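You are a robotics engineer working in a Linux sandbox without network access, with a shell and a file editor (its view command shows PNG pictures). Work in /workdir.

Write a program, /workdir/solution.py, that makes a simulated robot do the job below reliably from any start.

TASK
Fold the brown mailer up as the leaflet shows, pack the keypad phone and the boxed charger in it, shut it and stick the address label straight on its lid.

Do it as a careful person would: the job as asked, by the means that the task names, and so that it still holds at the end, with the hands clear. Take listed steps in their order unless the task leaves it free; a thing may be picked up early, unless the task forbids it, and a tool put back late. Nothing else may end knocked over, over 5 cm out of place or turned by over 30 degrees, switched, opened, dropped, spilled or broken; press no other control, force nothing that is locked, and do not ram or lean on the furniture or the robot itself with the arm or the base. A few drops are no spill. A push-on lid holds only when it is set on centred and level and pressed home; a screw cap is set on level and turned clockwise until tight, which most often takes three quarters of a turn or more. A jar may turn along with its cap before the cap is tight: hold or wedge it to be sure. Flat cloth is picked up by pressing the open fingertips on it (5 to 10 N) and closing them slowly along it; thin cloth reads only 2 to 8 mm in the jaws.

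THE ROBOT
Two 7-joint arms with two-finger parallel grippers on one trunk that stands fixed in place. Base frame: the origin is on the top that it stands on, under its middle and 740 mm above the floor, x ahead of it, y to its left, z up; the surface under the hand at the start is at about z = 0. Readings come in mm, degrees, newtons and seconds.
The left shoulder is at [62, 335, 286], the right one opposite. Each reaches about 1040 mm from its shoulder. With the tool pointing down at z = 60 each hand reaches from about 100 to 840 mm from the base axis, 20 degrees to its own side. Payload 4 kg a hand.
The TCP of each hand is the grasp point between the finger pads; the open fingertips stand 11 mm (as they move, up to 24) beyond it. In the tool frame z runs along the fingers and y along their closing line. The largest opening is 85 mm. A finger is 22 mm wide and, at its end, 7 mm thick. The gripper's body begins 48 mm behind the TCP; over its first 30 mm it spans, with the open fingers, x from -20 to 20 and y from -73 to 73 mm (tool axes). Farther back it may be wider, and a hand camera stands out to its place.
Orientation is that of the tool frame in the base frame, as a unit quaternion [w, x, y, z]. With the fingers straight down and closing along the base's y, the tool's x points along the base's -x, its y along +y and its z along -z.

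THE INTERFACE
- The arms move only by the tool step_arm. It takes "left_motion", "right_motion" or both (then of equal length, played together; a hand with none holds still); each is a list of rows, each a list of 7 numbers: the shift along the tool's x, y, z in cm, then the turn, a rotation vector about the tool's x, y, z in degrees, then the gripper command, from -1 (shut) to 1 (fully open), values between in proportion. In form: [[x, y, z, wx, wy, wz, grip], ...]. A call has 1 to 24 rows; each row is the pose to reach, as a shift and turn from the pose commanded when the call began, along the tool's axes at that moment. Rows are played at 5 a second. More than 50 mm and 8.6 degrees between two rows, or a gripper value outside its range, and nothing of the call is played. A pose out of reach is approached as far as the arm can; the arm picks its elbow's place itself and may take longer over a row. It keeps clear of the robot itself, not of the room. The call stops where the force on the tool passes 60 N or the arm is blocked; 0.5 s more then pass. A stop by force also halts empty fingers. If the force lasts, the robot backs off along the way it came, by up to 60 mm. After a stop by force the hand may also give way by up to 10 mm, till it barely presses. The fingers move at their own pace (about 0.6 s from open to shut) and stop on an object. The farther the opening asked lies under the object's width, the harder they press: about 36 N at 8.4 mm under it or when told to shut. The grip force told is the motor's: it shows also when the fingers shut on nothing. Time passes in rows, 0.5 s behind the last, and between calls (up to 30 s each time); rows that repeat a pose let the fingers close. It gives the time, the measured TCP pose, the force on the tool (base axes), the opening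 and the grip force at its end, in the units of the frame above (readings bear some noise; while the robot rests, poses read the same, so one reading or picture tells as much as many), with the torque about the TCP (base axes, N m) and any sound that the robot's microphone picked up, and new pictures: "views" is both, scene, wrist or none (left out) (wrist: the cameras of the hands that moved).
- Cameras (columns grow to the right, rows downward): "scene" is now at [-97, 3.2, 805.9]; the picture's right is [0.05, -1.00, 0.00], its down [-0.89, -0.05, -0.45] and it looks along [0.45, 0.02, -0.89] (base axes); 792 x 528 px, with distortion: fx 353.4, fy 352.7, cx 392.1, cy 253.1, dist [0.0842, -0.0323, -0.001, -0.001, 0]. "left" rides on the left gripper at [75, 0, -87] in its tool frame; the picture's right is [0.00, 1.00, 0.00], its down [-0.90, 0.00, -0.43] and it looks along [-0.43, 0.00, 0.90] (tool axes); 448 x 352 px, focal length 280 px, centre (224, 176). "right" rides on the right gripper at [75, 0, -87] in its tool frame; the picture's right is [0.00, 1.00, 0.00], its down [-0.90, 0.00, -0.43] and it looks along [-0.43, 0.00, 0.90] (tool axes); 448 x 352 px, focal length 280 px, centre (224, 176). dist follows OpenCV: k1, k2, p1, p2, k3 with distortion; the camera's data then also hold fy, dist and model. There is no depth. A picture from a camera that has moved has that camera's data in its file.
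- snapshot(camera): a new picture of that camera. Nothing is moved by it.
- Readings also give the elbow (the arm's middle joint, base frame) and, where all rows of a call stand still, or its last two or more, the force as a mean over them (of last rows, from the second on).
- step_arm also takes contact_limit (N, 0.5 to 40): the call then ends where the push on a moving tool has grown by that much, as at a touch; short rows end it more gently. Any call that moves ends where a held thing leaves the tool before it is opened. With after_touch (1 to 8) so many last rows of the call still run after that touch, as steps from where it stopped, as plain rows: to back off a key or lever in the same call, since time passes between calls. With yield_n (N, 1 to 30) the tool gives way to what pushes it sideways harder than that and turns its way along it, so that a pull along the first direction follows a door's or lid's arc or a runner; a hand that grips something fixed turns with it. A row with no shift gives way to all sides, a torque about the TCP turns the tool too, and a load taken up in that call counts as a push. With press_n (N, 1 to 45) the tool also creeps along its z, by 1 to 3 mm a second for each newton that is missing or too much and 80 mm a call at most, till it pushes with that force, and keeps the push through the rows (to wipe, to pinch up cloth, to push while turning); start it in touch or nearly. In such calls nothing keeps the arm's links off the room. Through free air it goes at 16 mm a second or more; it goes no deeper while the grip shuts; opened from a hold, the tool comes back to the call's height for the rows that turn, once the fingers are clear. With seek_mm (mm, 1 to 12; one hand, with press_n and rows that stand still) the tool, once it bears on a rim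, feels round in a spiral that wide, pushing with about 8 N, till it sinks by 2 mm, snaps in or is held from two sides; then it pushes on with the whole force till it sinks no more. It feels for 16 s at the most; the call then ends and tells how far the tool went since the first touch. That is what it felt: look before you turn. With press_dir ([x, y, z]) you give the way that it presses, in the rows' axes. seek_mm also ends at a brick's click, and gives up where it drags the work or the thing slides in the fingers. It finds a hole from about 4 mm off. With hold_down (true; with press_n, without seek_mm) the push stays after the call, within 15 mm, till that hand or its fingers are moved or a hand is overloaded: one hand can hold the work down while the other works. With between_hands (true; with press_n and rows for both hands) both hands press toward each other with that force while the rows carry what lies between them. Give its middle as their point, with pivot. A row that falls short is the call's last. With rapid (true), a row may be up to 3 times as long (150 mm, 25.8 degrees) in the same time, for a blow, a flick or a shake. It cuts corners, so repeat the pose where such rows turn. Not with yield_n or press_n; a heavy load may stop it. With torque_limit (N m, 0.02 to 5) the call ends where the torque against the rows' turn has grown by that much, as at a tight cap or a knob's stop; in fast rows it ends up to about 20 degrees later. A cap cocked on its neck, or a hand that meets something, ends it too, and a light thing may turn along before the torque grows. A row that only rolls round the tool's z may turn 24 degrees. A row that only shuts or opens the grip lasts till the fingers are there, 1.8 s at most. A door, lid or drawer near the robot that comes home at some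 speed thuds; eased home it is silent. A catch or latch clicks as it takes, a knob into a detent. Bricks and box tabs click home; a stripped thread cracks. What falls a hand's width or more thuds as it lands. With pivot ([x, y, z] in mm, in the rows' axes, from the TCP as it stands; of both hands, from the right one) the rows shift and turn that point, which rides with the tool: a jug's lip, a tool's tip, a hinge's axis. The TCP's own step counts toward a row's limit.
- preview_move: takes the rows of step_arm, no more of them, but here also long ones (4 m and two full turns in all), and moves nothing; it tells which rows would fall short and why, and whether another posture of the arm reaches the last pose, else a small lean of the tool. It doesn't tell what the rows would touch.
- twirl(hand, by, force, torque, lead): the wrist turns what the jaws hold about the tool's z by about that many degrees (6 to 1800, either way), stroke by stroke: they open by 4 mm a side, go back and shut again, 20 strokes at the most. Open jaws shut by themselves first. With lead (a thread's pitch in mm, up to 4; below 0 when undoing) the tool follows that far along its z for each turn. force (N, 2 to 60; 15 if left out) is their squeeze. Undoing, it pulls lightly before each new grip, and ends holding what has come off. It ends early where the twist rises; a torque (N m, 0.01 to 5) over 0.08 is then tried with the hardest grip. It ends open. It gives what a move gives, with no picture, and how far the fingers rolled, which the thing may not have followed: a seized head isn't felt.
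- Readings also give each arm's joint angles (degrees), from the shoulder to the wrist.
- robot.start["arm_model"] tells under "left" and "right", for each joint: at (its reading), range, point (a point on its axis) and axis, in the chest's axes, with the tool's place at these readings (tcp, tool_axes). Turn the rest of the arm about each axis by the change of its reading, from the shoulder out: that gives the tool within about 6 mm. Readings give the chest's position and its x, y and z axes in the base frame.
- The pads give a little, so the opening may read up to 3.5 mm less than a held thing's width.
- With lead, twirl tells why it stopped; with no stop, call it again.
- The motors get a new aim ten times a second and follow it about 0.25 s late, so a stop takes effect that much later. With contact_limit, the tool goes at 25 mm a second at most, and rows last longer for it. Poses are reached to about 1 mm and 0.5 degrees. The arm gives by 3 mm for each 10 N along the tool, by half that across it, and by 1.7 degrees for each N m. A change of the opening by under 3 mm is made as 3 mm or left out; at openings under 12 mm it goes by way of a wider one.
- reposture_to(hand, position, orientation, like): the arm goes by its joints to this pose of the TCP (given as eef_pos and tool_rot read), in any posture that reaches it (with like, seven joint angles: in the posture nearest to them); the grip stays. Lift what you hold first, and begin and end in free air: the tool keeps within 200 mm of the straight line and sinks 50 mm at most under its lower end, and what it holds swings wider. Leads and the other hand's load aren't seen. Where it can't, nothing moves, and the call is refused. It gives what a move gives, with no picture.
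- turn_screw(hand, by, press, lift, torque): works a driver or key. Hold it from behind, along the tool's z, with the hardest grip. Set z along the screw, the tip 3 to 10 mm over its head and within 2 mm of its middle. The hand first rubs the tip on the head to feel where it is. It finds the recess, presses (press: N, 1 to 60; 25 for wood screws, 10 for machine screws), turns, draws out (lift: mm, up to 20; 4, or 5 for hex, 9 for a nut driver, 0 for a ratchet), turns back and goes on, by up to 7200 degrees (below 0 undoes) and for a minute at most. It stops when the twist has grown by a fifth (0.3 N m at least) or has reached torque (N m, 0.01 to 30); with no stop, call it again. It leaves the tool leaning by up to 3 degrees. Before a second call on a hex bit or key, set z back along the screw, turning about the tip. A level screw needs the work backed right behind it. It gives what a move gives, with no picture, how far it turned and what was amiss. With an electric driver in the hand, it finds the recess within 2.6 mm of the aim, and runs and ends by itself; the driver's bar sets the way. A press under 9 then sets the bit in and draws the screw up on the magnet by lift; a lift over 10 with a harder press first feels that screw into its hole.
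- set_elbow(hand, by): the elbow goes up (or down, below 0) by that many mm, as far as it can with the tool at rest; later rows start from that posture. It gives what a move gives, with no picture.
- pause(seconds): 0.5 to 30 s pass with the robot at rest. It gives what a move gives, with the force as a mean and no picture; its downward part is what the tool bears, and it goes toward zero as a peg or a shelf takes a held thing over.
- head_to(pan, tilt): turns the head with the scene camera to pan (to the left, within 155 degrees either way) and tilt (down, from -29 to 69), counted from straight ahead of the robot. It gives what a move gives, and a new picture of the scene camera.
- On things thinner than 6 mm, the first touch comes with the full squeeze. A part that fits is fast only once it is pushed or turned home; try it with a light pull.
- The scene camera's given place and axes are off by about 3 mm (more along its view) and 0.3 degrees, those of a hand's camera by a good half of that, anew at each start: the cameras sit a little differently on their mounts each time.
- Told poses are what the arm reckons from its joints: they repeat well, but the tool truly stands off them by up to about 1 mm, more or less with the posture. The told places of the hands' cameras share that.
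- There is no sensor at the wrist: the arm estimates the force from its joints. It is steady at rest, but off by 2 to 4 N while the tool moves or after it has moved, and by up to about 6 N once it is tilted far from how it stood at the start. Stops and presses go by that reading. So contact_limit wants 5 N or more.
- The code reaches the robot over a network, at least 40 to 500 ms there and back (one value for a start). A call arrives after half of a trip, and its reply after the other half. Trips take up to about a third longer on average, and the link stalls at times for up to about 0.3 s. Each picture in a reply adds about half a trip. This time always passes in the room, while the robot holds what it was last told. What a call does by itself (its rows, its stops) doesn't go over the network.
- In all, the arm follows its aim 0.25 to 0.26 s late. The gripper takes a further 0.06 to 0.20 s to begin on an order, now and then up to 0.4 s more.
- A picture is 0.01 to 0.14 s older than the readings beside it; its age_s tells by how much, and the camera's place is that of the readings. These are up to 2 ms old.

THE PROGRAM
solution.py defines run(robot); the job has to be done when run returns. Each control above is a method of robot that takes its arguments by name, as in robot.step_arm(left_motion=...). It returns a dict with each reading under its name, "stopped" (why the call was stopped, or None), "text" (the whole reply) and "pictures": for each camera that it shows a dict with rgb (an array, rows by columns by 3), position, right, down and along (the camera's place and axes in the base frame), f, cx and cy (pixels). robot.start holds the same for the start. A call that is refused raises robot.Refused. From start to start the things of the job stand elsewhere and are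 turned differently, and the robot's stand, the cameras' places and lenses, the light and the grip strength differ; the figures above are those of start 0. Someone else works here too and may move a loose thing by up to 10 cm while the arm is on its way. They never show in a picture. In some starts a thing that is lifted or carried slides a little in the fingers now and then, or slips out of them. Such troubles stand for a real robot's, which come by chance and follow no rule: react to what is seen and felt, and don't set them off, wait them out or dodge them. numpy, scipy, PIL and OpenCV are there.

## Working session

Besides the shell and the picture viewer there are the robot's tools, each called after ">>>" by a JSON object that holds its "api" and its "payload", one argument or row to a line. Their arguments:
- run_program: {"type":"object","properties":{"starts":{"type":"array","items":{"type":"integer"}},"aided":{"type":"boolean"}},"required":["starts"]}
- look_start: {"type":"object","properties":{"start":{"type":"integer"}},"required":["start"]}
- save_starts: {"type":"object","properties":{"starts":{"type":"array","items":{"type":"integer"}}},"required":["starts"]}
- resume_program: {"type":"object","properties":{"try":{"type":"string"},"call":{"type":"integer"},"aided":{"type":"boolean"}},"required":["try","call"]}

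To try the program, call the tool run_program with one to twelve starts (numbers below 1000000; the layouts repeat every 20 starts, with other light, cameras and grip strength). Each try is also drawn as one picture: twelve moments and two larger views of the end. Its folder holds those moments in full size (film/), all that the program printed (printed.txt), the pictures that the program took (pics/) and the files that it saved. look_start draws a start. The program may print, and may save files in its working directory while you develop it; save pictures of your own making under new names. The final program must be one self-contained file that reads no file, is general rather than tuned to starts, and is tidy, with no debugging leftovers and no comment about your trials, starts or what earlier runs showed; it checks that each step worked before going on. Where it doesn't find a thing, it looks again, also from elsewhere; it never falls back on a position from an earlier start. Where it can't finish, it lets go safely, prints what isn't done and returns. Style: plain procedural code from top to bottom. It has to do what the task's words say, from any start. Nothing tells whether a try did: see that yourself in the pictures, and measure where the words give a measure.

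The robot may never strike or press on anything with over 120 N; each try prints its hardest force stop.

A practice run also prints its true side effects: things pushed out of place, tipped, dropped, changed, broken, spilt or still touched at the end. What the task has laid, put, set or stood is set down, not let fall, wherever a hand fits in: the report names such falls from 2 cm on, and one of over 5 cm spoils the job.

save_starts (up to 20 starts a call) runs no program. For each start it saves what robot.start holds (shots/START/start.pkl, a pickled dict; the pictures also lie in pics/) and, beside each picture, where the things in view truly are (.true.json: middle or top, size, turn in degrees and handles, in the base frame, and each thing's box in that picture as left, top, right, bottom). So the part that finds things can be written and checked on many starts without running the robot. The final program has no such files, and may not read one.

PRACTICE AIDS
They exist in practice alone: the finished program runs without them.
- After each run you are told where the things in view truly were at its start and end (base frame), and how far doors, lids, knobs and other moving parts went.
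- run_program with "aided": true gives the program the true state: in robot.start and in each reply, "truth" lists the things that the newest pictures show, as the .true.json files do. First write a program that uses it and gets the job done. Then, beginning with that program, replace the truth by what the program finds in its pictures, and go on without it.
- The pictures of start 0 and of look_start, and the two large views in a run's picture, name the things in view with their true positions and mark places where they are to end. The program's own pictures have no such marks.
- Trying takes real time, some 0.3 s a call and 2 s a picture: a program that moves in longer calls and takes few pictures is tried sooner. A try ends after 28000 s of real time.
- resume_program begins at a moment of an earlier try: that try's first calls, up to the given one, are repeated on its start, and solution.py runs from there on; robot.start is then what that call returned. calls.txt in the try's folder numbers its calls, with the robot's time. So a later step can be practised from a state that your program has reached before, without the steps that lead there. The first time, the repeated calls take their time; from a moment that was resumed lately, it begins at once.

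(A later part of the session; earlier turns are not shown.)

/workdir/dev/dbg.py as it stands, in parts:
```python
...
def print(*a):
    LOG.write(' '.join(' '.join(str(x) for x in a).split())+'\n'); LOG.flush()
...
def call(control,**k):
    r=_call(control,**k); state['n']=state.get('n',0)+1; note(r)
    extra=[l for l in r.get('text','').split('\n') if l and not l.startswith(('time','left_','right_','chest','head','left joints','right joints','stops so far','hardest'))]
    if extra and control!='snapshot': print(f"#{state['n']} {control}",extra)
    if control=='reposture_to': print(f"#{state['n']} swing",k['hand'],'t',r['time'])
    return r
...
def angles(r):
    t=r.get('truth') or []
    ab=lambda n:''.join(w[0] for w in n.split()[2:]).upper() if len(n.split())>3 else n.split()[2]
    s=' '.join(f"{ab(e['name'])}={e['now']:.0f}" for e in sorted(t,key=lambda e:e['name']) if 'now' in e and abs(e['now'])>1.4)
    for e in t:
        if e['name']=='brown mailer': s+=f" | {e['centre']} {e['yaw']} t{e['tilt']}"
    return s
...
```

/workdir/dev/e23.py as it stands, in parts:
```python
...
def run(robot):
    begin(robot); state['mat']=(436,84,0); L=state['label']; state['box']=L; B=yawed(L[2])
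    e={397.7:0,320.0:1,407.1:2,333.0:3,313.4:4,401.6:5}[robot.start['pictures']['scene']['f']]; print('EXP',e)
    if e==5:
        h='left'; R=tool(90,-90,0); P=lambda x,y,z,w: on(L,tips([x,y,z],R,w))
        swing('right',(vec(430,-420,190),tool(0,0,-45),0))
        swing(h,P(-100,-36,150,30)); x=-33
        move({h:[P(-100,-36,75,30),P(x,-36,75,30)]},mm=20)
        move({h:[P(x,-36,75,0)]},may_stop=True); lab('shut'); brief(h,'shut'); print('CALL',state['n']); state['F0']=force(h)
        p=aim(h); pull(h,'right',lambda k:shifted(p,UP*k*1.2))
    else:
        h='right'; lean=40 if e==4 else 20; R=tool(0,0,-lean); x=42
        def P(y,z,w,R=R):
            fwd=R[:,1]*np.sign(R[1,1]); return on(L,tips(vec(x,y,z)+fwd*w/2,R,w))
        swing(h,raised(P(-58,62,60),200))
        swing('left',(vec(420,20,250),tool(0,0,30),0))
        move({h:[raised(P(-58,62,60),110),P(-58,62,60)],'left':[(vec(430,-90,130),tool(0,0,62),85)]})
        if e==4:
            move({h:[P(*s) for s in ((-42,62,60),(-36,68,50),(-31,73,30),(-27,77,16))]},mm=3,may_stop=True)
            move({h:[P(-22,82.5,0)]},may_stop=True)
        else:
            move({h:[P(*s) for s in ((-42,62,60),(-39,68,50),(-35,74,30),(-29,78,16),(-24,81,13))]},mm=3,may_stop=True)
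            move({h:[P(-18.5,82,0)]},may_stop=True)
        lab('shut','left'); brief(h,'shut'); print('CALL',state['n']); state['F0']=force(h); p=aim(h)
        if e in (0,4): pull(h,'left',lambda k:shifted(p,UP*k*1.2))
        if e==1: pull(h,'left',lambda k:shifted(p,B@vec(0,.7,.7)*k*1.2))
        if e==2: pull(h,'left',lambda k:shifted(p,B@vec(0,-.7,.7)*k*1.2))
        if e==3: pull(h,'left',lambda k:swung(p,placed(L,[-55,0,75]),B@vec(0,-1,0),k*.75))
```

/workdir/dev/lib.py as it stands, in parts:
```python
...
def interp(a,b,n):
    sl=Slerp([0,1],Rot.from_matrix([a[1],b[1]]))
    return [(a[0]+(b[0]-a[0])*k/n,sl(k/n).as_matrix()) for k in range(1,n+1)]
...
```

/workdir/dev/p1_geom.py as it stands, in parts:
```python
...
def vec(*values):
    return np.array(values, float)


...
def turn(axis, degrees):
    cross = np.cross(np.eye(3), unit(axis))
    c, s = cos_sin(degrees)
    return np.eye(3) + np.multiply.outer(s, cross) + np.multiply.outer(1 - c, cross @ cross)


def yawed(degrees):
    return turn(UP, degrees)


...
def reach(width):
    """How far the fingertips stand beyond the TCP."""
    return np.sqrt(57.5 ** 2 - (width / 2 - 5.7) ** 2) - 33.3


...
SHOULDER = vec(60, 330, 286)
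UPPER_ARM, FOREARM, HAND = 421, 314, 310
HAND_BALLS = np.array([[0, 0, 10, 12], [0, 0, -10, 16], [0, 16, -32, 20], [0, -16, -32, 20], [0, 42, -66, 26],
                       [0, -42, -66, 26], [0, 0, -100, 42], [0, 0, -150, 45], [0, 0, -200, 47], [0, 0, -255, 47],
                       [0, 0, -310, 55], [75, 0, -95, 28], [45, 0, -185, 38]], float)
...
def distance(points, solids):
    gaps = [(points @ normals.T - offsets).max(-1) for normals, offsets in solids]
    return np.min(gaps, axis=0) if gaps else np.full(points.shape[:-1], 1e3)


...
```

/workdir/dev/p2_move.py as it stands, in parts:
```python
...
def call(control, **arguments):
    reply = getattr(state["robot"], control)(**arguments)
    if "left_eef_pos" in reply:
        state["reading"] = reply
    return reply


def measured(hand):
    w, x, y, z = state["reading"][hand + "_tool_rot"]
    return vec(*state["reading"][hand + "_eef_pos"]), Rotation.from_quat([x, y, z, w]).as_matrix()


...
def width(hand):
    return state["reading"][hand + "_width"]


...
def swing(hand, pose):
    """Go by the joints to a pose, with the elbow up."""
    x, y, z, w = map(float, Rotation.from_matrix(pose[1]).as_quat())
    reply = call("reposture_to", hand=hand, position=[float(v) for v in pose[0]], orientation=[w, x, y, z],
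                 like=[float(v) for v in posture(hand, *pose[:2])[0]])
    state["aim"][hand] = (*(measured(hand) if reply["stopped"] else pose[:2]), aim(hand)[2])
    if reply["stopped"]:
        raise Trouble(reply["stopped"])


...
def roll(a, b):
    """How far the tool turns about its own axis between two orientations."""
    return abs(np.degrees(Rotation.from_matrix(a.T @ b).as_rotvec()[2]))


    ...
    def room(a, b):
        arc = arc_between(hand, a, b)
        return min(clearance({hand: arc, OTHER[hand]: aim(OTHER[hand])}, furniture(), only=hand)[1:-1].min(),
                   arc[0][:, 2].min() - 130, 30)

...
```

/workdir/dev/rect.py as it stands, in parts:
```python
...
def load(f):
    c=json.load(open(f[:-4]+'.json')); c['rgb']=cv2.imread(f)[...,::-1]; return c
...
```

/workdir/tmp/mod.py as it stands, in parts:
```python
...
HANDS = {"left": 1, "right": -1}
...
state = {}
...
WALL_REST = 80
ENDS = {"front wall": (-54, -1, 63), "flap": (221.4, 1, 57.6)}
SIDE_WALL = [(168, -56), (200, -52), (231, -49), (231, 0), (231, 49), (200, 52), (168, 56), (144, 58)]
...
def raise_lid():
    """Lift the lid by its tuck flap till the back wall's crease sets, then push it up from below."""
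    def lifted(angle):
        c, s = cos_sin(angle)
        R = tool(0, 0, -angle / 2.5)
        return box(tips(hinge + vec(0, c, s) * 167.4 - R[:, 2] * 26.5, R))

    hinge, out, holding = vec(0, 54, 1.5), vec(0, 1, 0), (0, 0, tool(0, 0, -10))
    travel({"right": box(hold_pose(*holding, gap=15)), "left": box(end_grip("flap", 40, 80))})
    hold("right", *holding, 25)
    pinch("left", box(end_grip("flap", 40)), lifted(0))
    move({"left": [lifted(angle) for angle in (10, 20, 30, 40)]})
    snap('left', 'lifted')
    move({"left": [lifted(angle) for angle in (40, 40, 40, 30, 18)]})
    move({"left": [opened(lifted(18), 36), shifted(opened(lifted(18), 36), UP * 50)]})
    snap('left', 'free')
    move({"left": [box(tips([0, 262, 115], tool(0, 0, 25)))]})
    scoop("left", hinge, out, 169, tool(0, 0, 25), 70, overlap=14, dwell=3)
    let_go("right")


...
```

View /workdir/tmp/a.png

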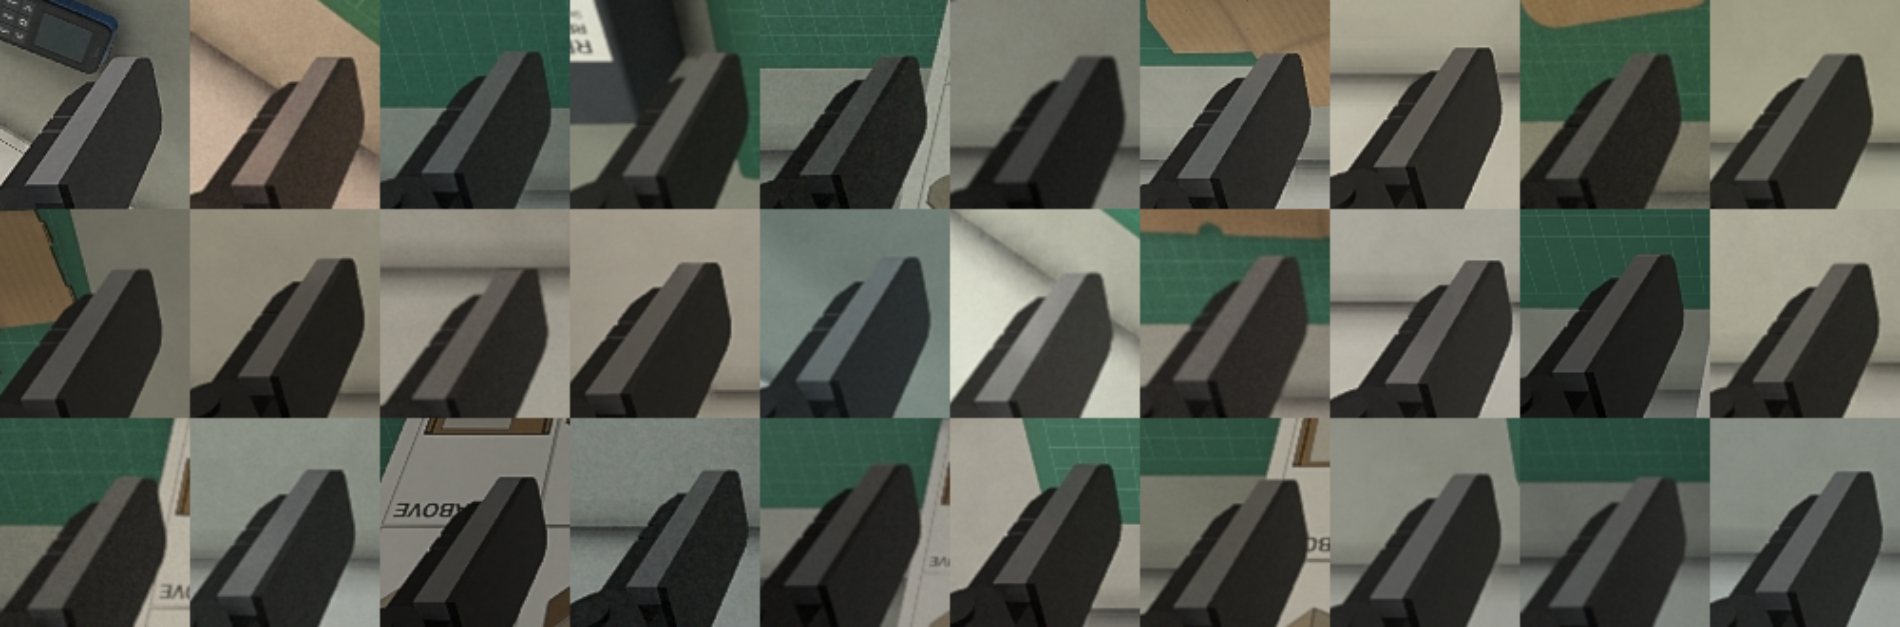

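```bash
cd /workdir; cat > dev/p3_see.py <<'E'


# -------------------------------------------------------------------- seeing

def robot_balls():
    """Balls (x, y, z, radius) that cover the robot as it stands, with its fingers as they are."""
    balls = [(0, 0, z, 45) for z in range(0, 600, 40)]
    for hand, side in HANDS.items():
        (p, R), half = measured(hand), width(hand) / 2
        fingers = [(0, s * (half + out), reach(2 * half) - back, r) for s in (1, -1)
                   for out, back, r in ((3, 6, 14), (4, 20, 15), (8, 35, 17), (17, 50, 21), (24, 66, 24))]
        balls += [(*(p + R @ ball[:3]), ball[3]) for ball in np.r_[fingers, HAND_BALLS[4:] * [1, 1, 1, 1.15]]]
        joints = [SHOULDER * [1, side, 0], SHOULDER * [1, side, 1], vec(*state["reading"][hand + "_elbow"]), p - R[:, 2] * HAND]
        balls += [(*point, 64) for a, b in zip(joints, joints[1:]) for point in np.linspace(a, b, 9)]
    return np.array(balls)


def white_balance(picture):
    """The colour of grey things in a camera's pictures, as logarithms."""
    colours = np.log(picture["rgb"][picture["rgb"].max(2) > 70] + 4.0)
    colours, grey = colours - colours[:, 1:2], vec(-0.01, 0, -0.1)
    for _ in range(3):
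        grey = np.median(colours[np.linalg.norm(colours - grey, axis=1) < 0.16], axis=0)
    return grey


def view_of(camera, picture, mask_robot=True):
    """A picture without distortion, as maps of four tints that are NaN where the robot hides the room."""
    f, centre, rgb = picture["f"], vec(picture["cx"], picture["cy"]) - 0.5, picture["rgb"].astype(np.float32)
    lens = [np.array([[f, 0, centre[0]], [0, fy, centre[1]], [0, 0, 1]]) for fy in (picture.get("fy", f), f)]
    rgb = cv2.GaussianBlur(cv2.undistort(rgb, lens[0], vec(*picture.get("dist", [0] * 5)), None, lens[1]), (0, 0), 0.7)
    axes = np.array([picture["right"], picture["down"], picture["along"]], float).T
    place = picture["position"] + axes @ state["mount"][camera]
    hidden = rgb.max(2) < 12
    if mask_robot:
        rays = np.dstack([*(np.mgrid[:rgb.shape[0], :rgb.shape[1]][::-1, ::2, ::2] - centre[:, None, None]),
                          np.full(hidden[::2, ::2].shape, f)]) @ axes.T
        balls = robot_balls() - [*place, 0]
        tangents = (balls[:, :3] ** 2).sum(1) - balls[:, 3] ** 2
        cones = balls[tangents > 0, :3] / np.sqrt(tangents[tangents > 0, None])
        hidden |= np.kron((rays @ cones.T).max(2) > np.linalg.norm(rays, axis=2), np.ones((2, 2), bool))
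    red, green, blue = np.moveaxis(np.log(rgb + 4) - state["grey"][camera], 2, 0)
    tints = {"brown": np.clip((red - blue - 0.2) / 0.24, -0.5, 0.5), "green": (green - red) / 0.4,
             "white": blue / 0.3, "dark": -green / 0.5}
    return {"place": place, "axes": axes, "f": f, "centre": centre, "camera": camera,
            **{name: np.where(hidden, np.nan, tint).astype(np.float32) for name, tint in tints.items()}}


def look(*cameras):
    return [view_of(camera, call("snapshot", camera=camera)["pictures"][camera]) for camera in cameras]


def pixels(view, points):
    local = (points - view["place"]) @ view["axes"]
    return view["centre"] + view["f"] * local[..., :2] / np.where(local[..., 2:] > 15, local[..., 2:], np.nan)


def sample(image, at):
    """An image's values at a table of pixels; NaN outside it."""
    return cv2.remap(image, np.nan_to_num(at, nan=-9).astype(np.float32), None, cv2.INTER_LINEAR, borderValue=np.nan)


def silhouette(view, parts):
    """The mask that convex parts cover in a view, and their outlines as pairs of point numbers."""
    mask, edges = np.zeros(view["dark"].shape, np.float32), [np.zeros((0, 2), int)]
    for k, part in enumerate(pixels(view, parts).astype(np.float32)):
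        ahead = np.flatnonzero(~np.isnan(part[:, 0]))
        if len(ahead) > 2:
            ring = ahead[cv2.convexHull(part[ahead], returnPoints=False)[:, 0]]
            cv2.fillConvexPoly(mask, np.int32(part[ring] * 16), 1, shift=4)
            edges.append(k * len(part) + np.c_[ring, np.roll(ring, -1)])
    return mask, np.concatenate(edges)


def edge_gaps(view, tint, shapes, mm):
    """Along the outline of the first shape: how far out the edge of a tint lies (NaN where there is none within
    mm), and how far out the outline of each other shape lies. Both are in mm at the shape's distance."""
    mask, edges = silhouette(view, shapes[0])
    ends = pixels(view, shapes.reshape(len(shapes), -1, 3))[:, edges]
    along = ends[0, :, 1] - ends[0, :, 0]
    lengths = np.hypot(*along.T)
    stations = np.arange(2.5, lengths.sum(), 5)
    edge = np.searchsorted(lengths.cumsum(), stations)
    share = ((lengths.cumsum()[edge] - stations) / lengths[edge])[:, None]
    points, normals = ends[:, edge, 0] * share + ends[:, edge, 1] * (1 - share), along[edge, ::-1] * [1, -1] / lengths[edge, None]
    if not len(edge):
        return np.zeros(0), np.zeros((0, len(shapes) - 1))

    def across(image, steps):
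        return sample(image, points[0, :, None] + normals[:, None] * np.asarray(steps)[:, None])

    scale = view["f"] / np.linalg.norm(shapes[0][0].mean(0) - view["place"])
    steps = np.arange(-1 - round(max(3, mm * scale)), 2 + round(max(3, mm * scale)))
    drop = across(view[tint], steps - 1.5) - across(view[tint], steps + 1.5)
    shown = (across(mask, [1.8, 4]).sum(1) < 0.5) & ~np.isnan(across(view[tint], [-4, 0, 4]).sum(1))
    peaks = (drop[:, 1:-1] >= drop[:, :-2]) & (drop[:, 1:-1] > drop[:, 2:]) & (drop[:, 1:-1] > 0.3)
    best = np.where(peaks, np.minimum(drop[:, 1:-1], 0.9) * (1 - 0.6 * abs(steps[1:-1]) / steps[-1]), 0).argmax(1)
    a, b, c = (drop[np.arange(len(best)), best + i] for i in range(3))
    gaps = np.where(peaks.any(1), steps[best + 1] + 0.5 * (c - a) / np.maximum(2 * b - a - c, 1e-6), np.nan)
    return gaps[shown] / scale, ((points[1:] - points[0]) * normals).sum(2).T[shown] / scale


def fit(shape, guess, spread, views, tint, ranges=(12, 8, 4, 2.5, 2.5)):
    """Adjust a shape's values till its outline lies on the edges of a tint. Also tells, for each view, at how
    many points the outline met an edge and at how many it did not."""
    values, prior = vec(*guess), np.diag(vec(*spread) ** -2)
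    for mm in ranges:
        shapes = np.array([shape(values + nudge) for nudge in np.eye(len(values) + 1)[:, 1:] / 100])
        normal, pull, matches = prior.copy(), prior @ (guess - values), []
        for view in views:
            gaps, slopes = edge_gaps(view, tint, shapes, mm)
            found = ~np.isnan(gaps + slopes.sum(1))
            weights = (0.01 if view["camera"] == "scene" else 0.1) / (1 + (2 * gaps[found] / mm) ** 2) ** 2
            normal += 1e4 * slopes[found].T * weights @ slopes[found]
            pull += 1e2 * slopes[found].T * weights @ gaps[found]
            matches.append((found.sum(), (~found).sum()))
        values += np.linalg.solve(normal, pull)
    return values, np.array(matches)


def prism(corners, low, high):
    """Points round the foot and the top of a convex polygon; as many for every polygon."""
    ring = np.array([*corners, corners[0]], float)
    stations = np.sort(np.r_[:len(corners), np.linspace(0, len(corners), 26 - len(corners))[1:-1]])
    x, y = (np.interp(stations, range(len(ring)), ring[:, i]) for i in (0, 1))
    return np.concatenate([np.c_[x, y, 0 * x + z] for z in (low, high)])


def oblong(x0, x1, y0, y1):
    return [(x0, y0), (x1, y0), (x1, y1), (x0, y1)]


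def aim_camera(hand, picture):
    """Find how a hand's camera sits on its mount, from where it shows the finger pads."""
    (p, R), half, tip = measured(hand), width(hand) / 2, reach(width(hand))
    pads = p + np.array([prism(oblong(-11, 11, s * half, s * (half + 7.3)), tip - 36, tip) for s in (1, -1)]) @ R.T
    view = view_of(hand, picture, mask_robot=False)
    state["mount"][hand] = fit(lambda off: pads - view["axes"] @ off, (0, 0, 0), (1.2, 1.2, 1.8), [view], "dark", (4, 2, 1))[0]


def panels():
    """The blank's panels, each with the panel that it hangs on, its crease (point, way out) and its outline."""
    table = {"base": (None, None, None, oblong(-98.2, 98.2, -54, 54)),
             "front wall": ("base", (0, -54), (0, -1), oblong(-94.8, 94.8, -54, -117)),
             "back wall": ("base", (0, 54), (0, 1), oblong(-94.8, 94.8, 54, 117)),
             "lid": ("back wall", (0, 117), (0, 1), oblong(-87.3, 87.3, 117, 221.4)),
             "flap": ("lid", (0, 221.4), (0, 1), [(82.5, 221.4), (82.5, 262), (77, 273.5), (65, 279),
                                                 (-65, 279), (-77, 273.5), (-82.5, 262), (-82.5, 221.4)])}
    ear = vec((94.8, 57), (144, 57), (144, 98), (120, 113), (94.8, 115))
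    wing = vec((87.3, 119), (97, 120), (117, 129), (130, 144), (141, 163), (141, 196), (87.3, 215))
    for side in (1, -1):
        for name, parent, outline in (("front ear", "front wall", ear * [1, -1]), ("back ear", "back wall", ear),
                                      ("wing", "lid", wing), ("outer", "base", oblong(98.2, 161.3, -55.5, 55.5)),
                                      ("top", ("outer", side), oblong(161.3, 168.2, -55.5, 55.5)),
                                      ("inner", ("top", side), oblong(168.2, 228.5, -51, 51))):
            outline = vec(*outline) * [side, 1]
            table[name, side] = (parent, outline[0], (side, 0), outline)
    return {name: (parent, hinge, out, prism(outline, 0, 3)) for name, (parent, hinge, out, outline) in table.items()}


PANELS = panels()


def mailer(spot, folds):
    """The panels' points with the mailer at a spot and its creases folded by these angles."""
    frames = {"base": (yawed(spot[2]), vec(spot[0], spot[1], 0))}
    for name, (parent, hinge, out, _) in list(PANELS.items())[1:]:
        (R, p), hinge, bend = frames[parent], vec(*hinge, 1.5), turn([out[1], -out[0], 0], folds.get(name, 0))
        frames[name] = R @ bend, p + R @ (hinge - bend @ hinge)
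    return np.array([PANELS[name][3] @ R.T + p for name, (R, p) in frames.items()])


def fit_mailer(spot, folds, views, spread=(5, 5, 2)):
    """The mailer's spot and the angles of its folded creases, from a guess at them."""
    values, matches = fit(lambda v: mailer(v[:3], dict(zip(folds, v[3:]))), (*spot, *folds.values()),
                          (*spread, *[5] * len(folds)), views, "brown")
    return tuple(values[:3]), dict(zip(folds, values[3:])), matches
E
cat > tmp/off.py <<'E'
import json,glob,pickle,re,time
exec(''.join(open(f).read() for f in sorted(glob.glob('/workdir/dev/p[0-8]_*.py'))))
np.set_printoptions(precision=1,suppress=True,linewidth=200)
STARTS=list(range(20))+[21,41,61,81,101]
def truth(s):
    return {e['name']:e for f in glob.glob(f'/workdir/shots/{s}/pics/*.true.json') for e in json.load(open(f))['things']}
def tsp(T,n): return (*T[n]['centre'][:2],T[n]['yaw'])
def start(s,cal=True):
    st=pickle.load(open(f'/workdir/shots/{s}/start.pkl','rb')); P=st['pictures']
    state.clear(); state.update(reading=st,grey={c:white_balance(p) for c,p in P.items()},mount={c:np.zeros(3) for c in P})
    if cal:
        for h in HANDS: aim_camera(h,P[h])
    return P
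def overlay(pic,view,parts,k=2,tint='brown'):
    im=np.ascontiguousarray(pic['rgb'][...,::-1]).copy()
    if 'dist' in pic:
        f=pic['f']; K=lambda fy:np.array([[f,0,pic['cx']-.5],[0,fy,pic['cy']-.5],[0,0,1]]); im=cv2.undistort(im,K(pic['fy']),np.array(pic['dist'],float),None,K(f))
    im=cv2.convertScaleAbs(im,alpha=min(2.2,220/np.percentile(im,97))); hid=np.isnan(view[tint]); im[hid]=im[hid]*.6+[70,0,0]
    im=cv2.resize(im,None,fx=k,fy=k,interpolation=cv2.INTER_CUBIC)
    m,e=silhouette(view,parts); px=pixels(view,parts.reshape(-1,3))
    for a,b in e: cv2.line(im,tuple(np.int32(((px[a]+.5)*k-.5)*16).tolist()),tuple(np.int32(((px[b]+.5)*k-.5)*16).tolist()),(0,0,255),1,cv2.LINE_AA,4)
    return im
def sheet(ims,cols):
    ims=[cv2.resize(i,ims[0].shape[1::-1]) for i in ims]
    while len(ims)%cols: ims.append(ims[0]*0)
    cv2.imwrite('/workdir/tmp/a.png',np.vstack([np.hstack(ims[i:i+cols]) for i in range(0,len(ims),cols)]))
E
cat > tmp/t1.py <<'E'
exec(open('/workdir/tmp/off.py').read())
ims=[];M=[]
for s in STARTS:
    P=start(s); M.append([state['mount'][h] for h in HANDS])
    if s in (0,1,2):
      for hand in HANDS:
        (p, R), half, tip = measured(hand), width(hand) / 2, reach(width(hand))
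        pads = p + np.array([prism(oblong(-11, 11, s * half, s * (half + 7.3)), tip - 36, tip) for s in (1, -1)]) @ R.T
        ims.append(overlay(P[hand],view_of(hand,P[hand]),pads)[380:])
M=np.array(M); print(M.mean(0),M.std(0)); print(M.reshape(-1,6)[:8]); sheet(ims,2)
E
python3 tmp/t1.py
```

```text
[[ 0.   0.1  0.3]
 [-0.1  0.1  0. ]] [[0.3 0.2 0.3]
 [0.3 0.2 0.3]]
[[ 0.4 -0.2  0.7  0.   0.1  0.1]
 [ 0.1  0.1  0.2 -0.1 -0.   0.3]
 [ 0.3 -0.3 -0.2 -0.8 -0.1  0.2]
 [-0.6 -0.  -0.3 -0.4  0.  -0.1]
 [ 0.4 -0.1  0.2  0.4  0.1  0. ]
 [ 0.   0.3  0.4 -0.4  0.  -0. ]
 [-0.1 -0.1  0.2  0.5  0.1  0.5]
 [-0.1  0.1 -0.2  0.3 -0.2 -0.2]]
```

View /workdir/tmp/a.png

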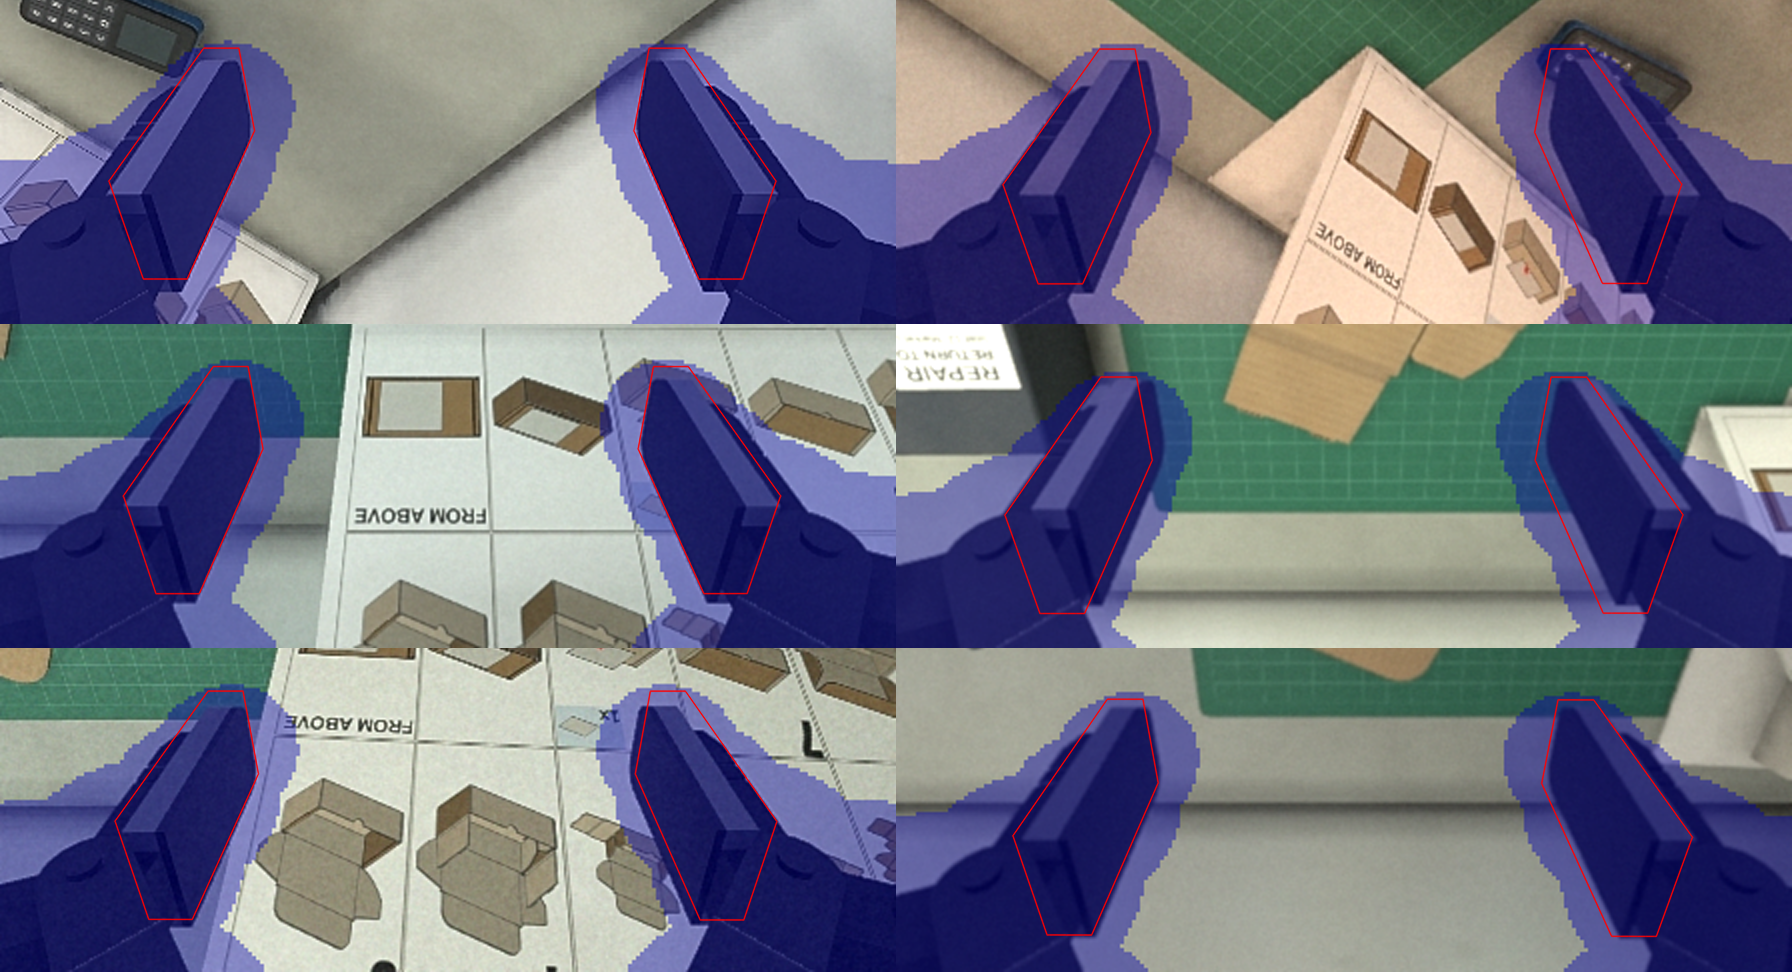

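```bash
cd /workdir; cat > tmp/t1.py <<'E'
exec(open('/workdir/tmp/off.py').read())
ims=[];M=[]
for s in STARTS:
    P=start(s,False)
    for hand in HANDS:
        (p, R), half, tip = measured(hand), width(hand) / 2, reach(width(hand))
        view = view_of(hand, P[hand], mask_robot=False)
        def shape(v): return p + np.array([prism(oblong(-11+v[3], 11+v[4], s * (half+v[5]), s * (half + 7.3+v[6])), tip - 36, tip+v[7]) for s in (1, -1)]) @ R.T-view['axes']@v[:3]
        v,m=fit(shape,np.zeros(8),(2,2,2,2,2,2,2,2),[view],'dark',(6,6,4,4,3,2))
        M.append(v)
        if s in (0,1,2): ims.append(overlay(P[hand],view,shape(v))[380:]); print(v,m)
M=np.array(M).reshape(-1,2,8); print(M.mean(0),M.std(0)); sheet(ims,2)
E
python3 tmp/t1.py
```

```text
[ 0.5  0.4  0.5 -0.9  1.4  0.3  0.7 -0.3] [[97 26]]
[-2.3  0.3  0.2 -0.3  0.7  0.1  0.4 -0.3] [[103  20]]
[ 0.1  0.6  0.1 -0.7  1.3  0.2  0.3 -0.4] [[96 21]]
[-2.4  1.1 -0.6 -0.   0.8 -0.  -0.5  0.1] [[86 34]]
[ 1.  -0.5  0.2 -0.5  0.1 -0.8  0.4 -0. ] [[89 32]]
[-1.6  0.4  0.7 -0.3  0.9  0.2  0.9  0.2] [[90 35]]
[[-0.1  0.2  0.4 -0.3  0.7  0.4  0.3 -0.2]
 [-0.5  0.7 -0.2  0.1  0.5 -0.2  0.3  0. ]] [[0.9 0.6 0.6 0.6 0.9 0.5 0.9 0.4]
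 [1.1 0.6 0.4 0.6 0.7 0.8 0.8 0.2]]
```

View /workdir/tmp/a.png

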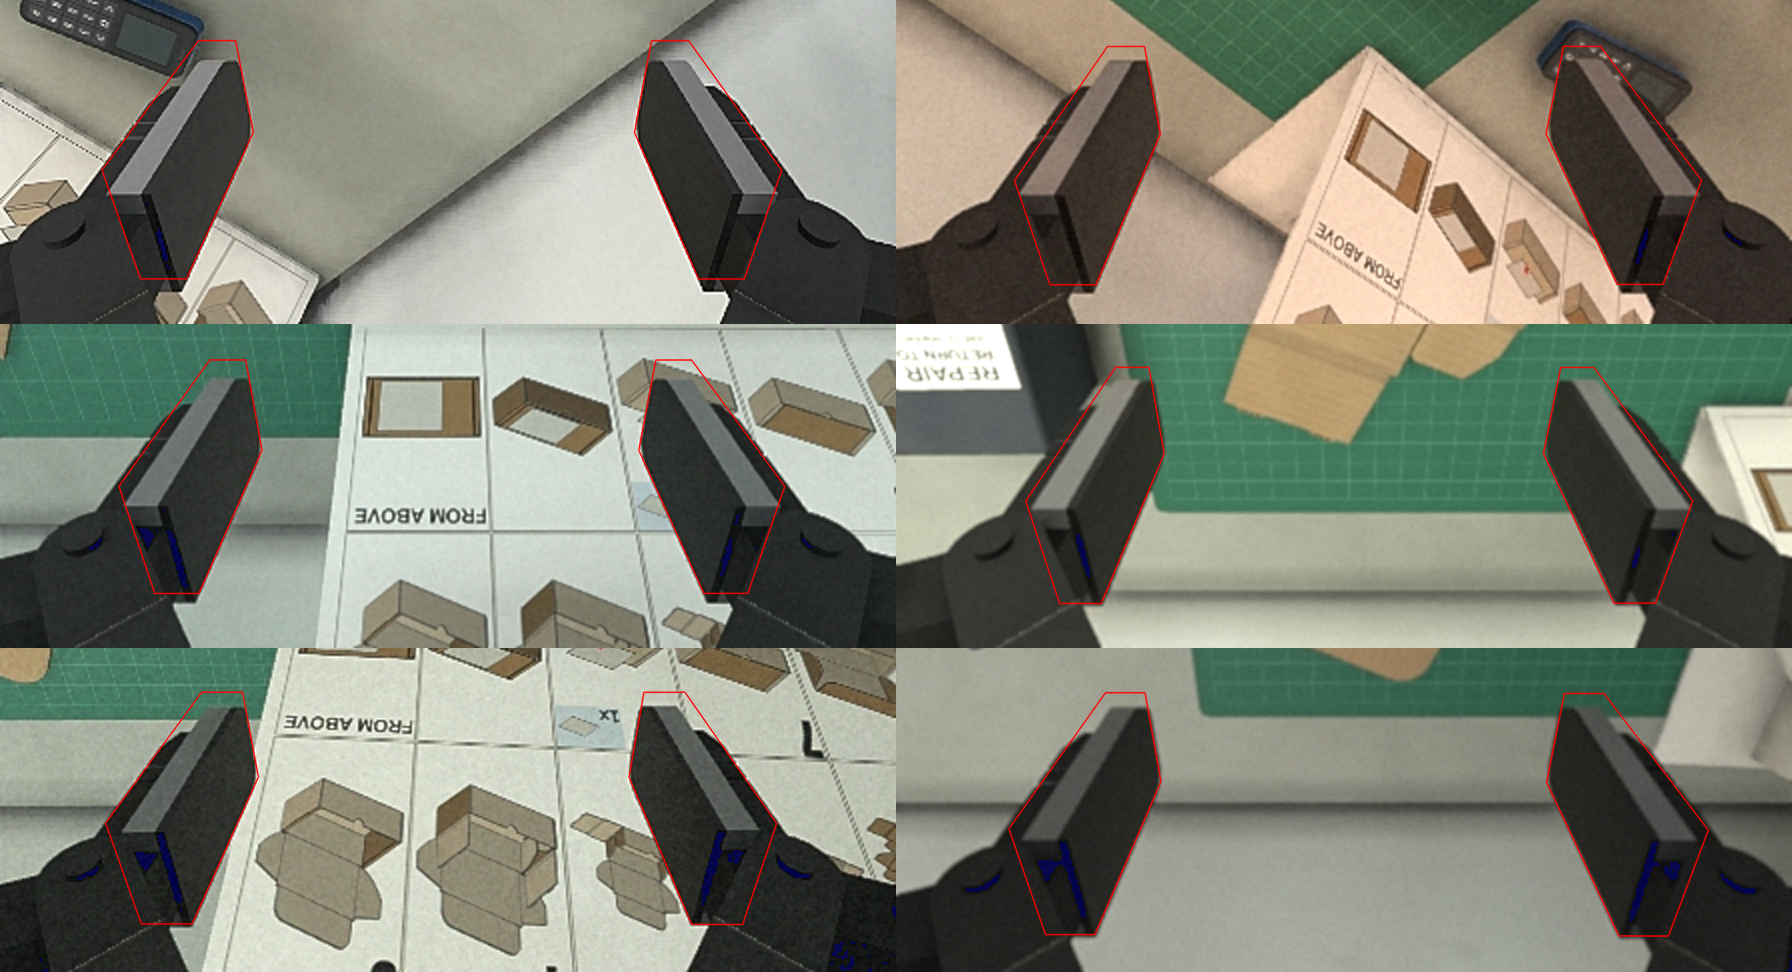

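```bash
cd /workdir; cat > tmp/t1.py <<'E'
exec(open('/workdir/tmp/off.py').read())
ims=[];M=[];B=[]
for s in STARTS:
    P=start(s,False); T=truth(s)
    for hand in HANDS:
        (p, R), half, tip = measured(hand), width(hand) / 2, reach(width(hand))
        view = view_of(hand, P[hand], mask_robot=False)
        face=[(11,-37),(11,-4),(9.8,-1.2),(7,0),(-7,0),(-9.8,-1.2),(-11,-4),(-11,-37)]
        def shape(v): return p + np.array([prism(vec(*face)*[1+v[3]/11,1]+[0,tip],s*half,s*half)[:,[0,2,1]] for s in (1, -1)]) @ R.T-view['axes']@v[:3]
        v,m=fit(shape,np.zeros(4),(2,2,2,1),[view],'dark',(5,5,3,2))
        M.append(v)
        if s in (0,1,2): ims.append(overlay(P[hand],view,shape(v))[380:]); print(v,m)
        z=[]
        for mount in (v[:3]*0,v[:3]):
            state['mount'][hand]=mount; view=view_of(hand,P[hand]); b=tsp(T,'brown mailer')
            w,m=fit(lambda v:mailer(v[:3],{})+[0,0,v[3]],(*b,0),(9,9,3,9),[view],'brown'); z.append(w-[*b,0])
        if m[0,0]>70: print(s,hand,'raw',z[0],'cal',z[1],'mount',v,m); B.append(z)
M=np.array(M).reshape(-1,2,4); print(M.mean(0),M.std(0)); sheet(ims,2); print(np.mean(B,0),np.std(B,0))
E
python3 tmp/t1.py
```

```text
[0.4 0.2 1.9 0.6] [[101   1]]
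[-2.2  0.2  2.   0.6] [[102   1]]
0 right raw [ 0.1  2.9 -0.2  0.7] cal [ 1.   0.8 -0.3 -0.8] mount [-2.2  0.2  2.   0.6] [[111   1]]
[0.1 0.4 1.3 0.5] [[91  0]]
[-2.5  1.1  0.5  0.4] [[95  3]]
1 right raw [ 1.8  3.2 -0.4 -2.6] cal [ 3.   0.7 -0.4 -2.6] mount [-2.5  1.1  0.5  0.4] [[151   5]]
[ 1.  -1.3 -0.8  0.5] [[83  1]]
2 left raw [ 3.3 -1.7 -0.   0.1] cal [ 2.4 -1.2 -0.1 -0.9] mount [ 1.  -1.3 -0.8  0.5] [[86  3]]
[-1.6  0.9  1.   0.4] [[87  0]]
2 right raw [-1.3  1.7  0.7 -1.3] cal [-0.1  0.   0.7 -1.8] mount [-1.6  0.9  1.   0.4] [[127   1]]
3 left raw [0.2 2.  0.1 0.3] cal [ 1.4  0.5  0.1 -0.6] mount [-1.8  0.9  1.9  0.6] [[105   3]]
3 right raw [-0.3 -1.3  0.6 -2.5] cal [ 0.5 -1.8  0.5 -1.9] mount [-0.6  1.  -0.5  0.6] [[88  2]]
4 left raw [ 1.7 -0.8 -0.4  0.1] cal [ 2.3 -0.3 -0.4 -0.6] mount [0.5 0.2 1.  0.5] [[88  1]]
4 right raw [-0.2 -0.2 -0.5 -0.4] cal [ 1.   0.3 -0.5 -1.7] mount [0.6 0.5 1.8 0.6] [[122   2]]
5 right raw [-0.7  1.   0.4 -4.7] cal [ 0.2 -0.1  0.4 -3.5] mount [-1.   1.4 -0.7  0.6] [[115   3]]
6 left raw [ 1.   1.  -0.9  1.8] cal [ 1.4  0.8 -0.9  0.2] mount [-0.2 -0.3  1.6  0.4] [[93  2]]
6 right raw [-2.6  0.1 -0.2  2.9] cal [ 0.8 -0.2 -0.2  1.5] mount [-0.2  2.6  2.9  0.5] [[100   1]]
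7 right raw [ 3.3 -0.3  0.   0. ] cal [ 3.2  0.1  0.  -1.7] mount [ 0.4 -0.8  1.7  0.5] [[92  4]]
8 left raw [-1.1  0.4  0.5 -0.3] cal [ 1.2  0.5  0.6 -1.9] mount [-0.1  1.5  3.   0.4] [[92  5]]
8 right raw [-1.3  3.9  0.4  0.1] cal [ 0.3  1.2  0.4 -0.6] mount [-2.6  1.1  1.4  0.4] [[85  4]]
9 left raw [ 0.  -1.6  0.  -2.4] cal [ 2.  -0.5  0.  -2.1] mount [1.1 2.  0.6 0.6] [[105   1]]
10 right raw [-2.  -1.4  0.1 -0.4] cal [ 0.5 -1.8  0.1 -1.5] mount [-0.3  1.7  2.5  0.6] [[87  2]]
12 left raw [-1.  -0.2  0.2 -1.7] cal [ 1.3  0.7  0.1 -2.1] mount [0.8 1.9 1.5 0.5] [[72  3]]
12 right raw [ 0.3  2.  -0.4 -3.9] cal [ 1.4  1.8 -0.3 -3.2] mount [-0.2  1.4 -0.1  0.6] [[113   4]]
13 right raw [ 0.2  1.2  0.3 -1.2] cal [ 0.7  0.5  0.3 -1.8] mount [-0.7  0.2  0.7  0.5] [[112   2]]
14 left raw [ 0.6 -0.1 -0.2  3.2] cal [ 1.3  0.3 -0.2  2. ] mount [0.4 0.1 1.5 0.4] [[85  1]]
15 left raw [-2.4 -0.1  0.3  0. ] cal [ 1.7  0.1  0.5 -1.2] mount [0.4 2.9 2.7 0.4] [[74  5]]
15 right raw [-2.  -0.6  0.4 -1.4] cal [ 0.1 -0.6  0.4 -1.6] mount [-0.   1.8  1.3  0.6] [[135   3]]
16 left raw [ 1.4  1.3 -0.5 -0.4] cal [ 2.3 -0.  -0.5 -0.8] mount [-1.8  0.7  1.5  0.5] [[79  1]]
16 right raw [-0.5 -2.1 -0.5  0.4] cal [ 0.9  0.6 -0.5  0.5] mount [2.7 1.3 0.9 0.5] [[140   3]]
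17 left raw [ 0.3  0.1 -0.4 -1.2] cal [ 1.4  0.6 -0.4 -2.2] mount [0.5 0.5 1.4 0.6] [[113   6]]
17 right raw [0.1 1.6 0.1 1.3] cal [0.8 0.1 0.1 0.9] mount [-1.5  0.6  0.9  0.5] [[79  2]]
18 right raw [-1.8 -1.5 -0.5  0.7] cal [ 0.9 -1.  -0.5 -0.1] mount [0.6 2.1 2.  0.5] [[131   5]]
19 left raw [-3.6  1.1 -0.4 -2.2] cal [ 0.   0.2 -0.4 -2.4] mount [-1.1  3.1  2.3  0.5] [[77  3]]
21 right raw [ 2.6  0.7 -0.5 -6.2] cal [ 1.4  1.  -0.5 -3.8] mount [ 0.3 -0.2 -2.7  0.5] [[128   4]]
41 right raw [ 1.4  2.6 -0.2 -1.7] cal [ 1.9 -0.2 -0.2 -2.5] mount [-2.8  0.1  1.1  0.6] [[130   5]]
61 right raw [ 2.1 -0.7 -0.2 -2.5] cal [ 3.3 -0.7 -0.2 -2.4] mount [-0.   1.1  0.4  0.5] [[124   6]]
81 right raw [ 3.5 -0.4 -0.2 -5.5] cal [ 2.6 -0.5 -0.2 -3.6] mount [-0.1 -0.  -2.1  0.5] [[138   5]]
101 right raw [-0.3  1.1 -0.3 -4.8] cal [ 2.1  0.2 -0.2 -3.5] mount [-0.9  2.7 -0.2  0.4] [[129   4]]
[[-0.1  0.8  1.5  0.5]
 [-0.6  0.9  0.6  0.5]] [[0.8 1.1 0.9 0.1]
 [1.2 0.9 1.5 0.1]]
[[ 0.1  0.4 -0.1 -1.1]
 [ 1.4  0.1 -0.1 -1.5]] [[1.7 1.5 0.4 2.2]
 [0.9 0.8 0.4 1.4]]
```

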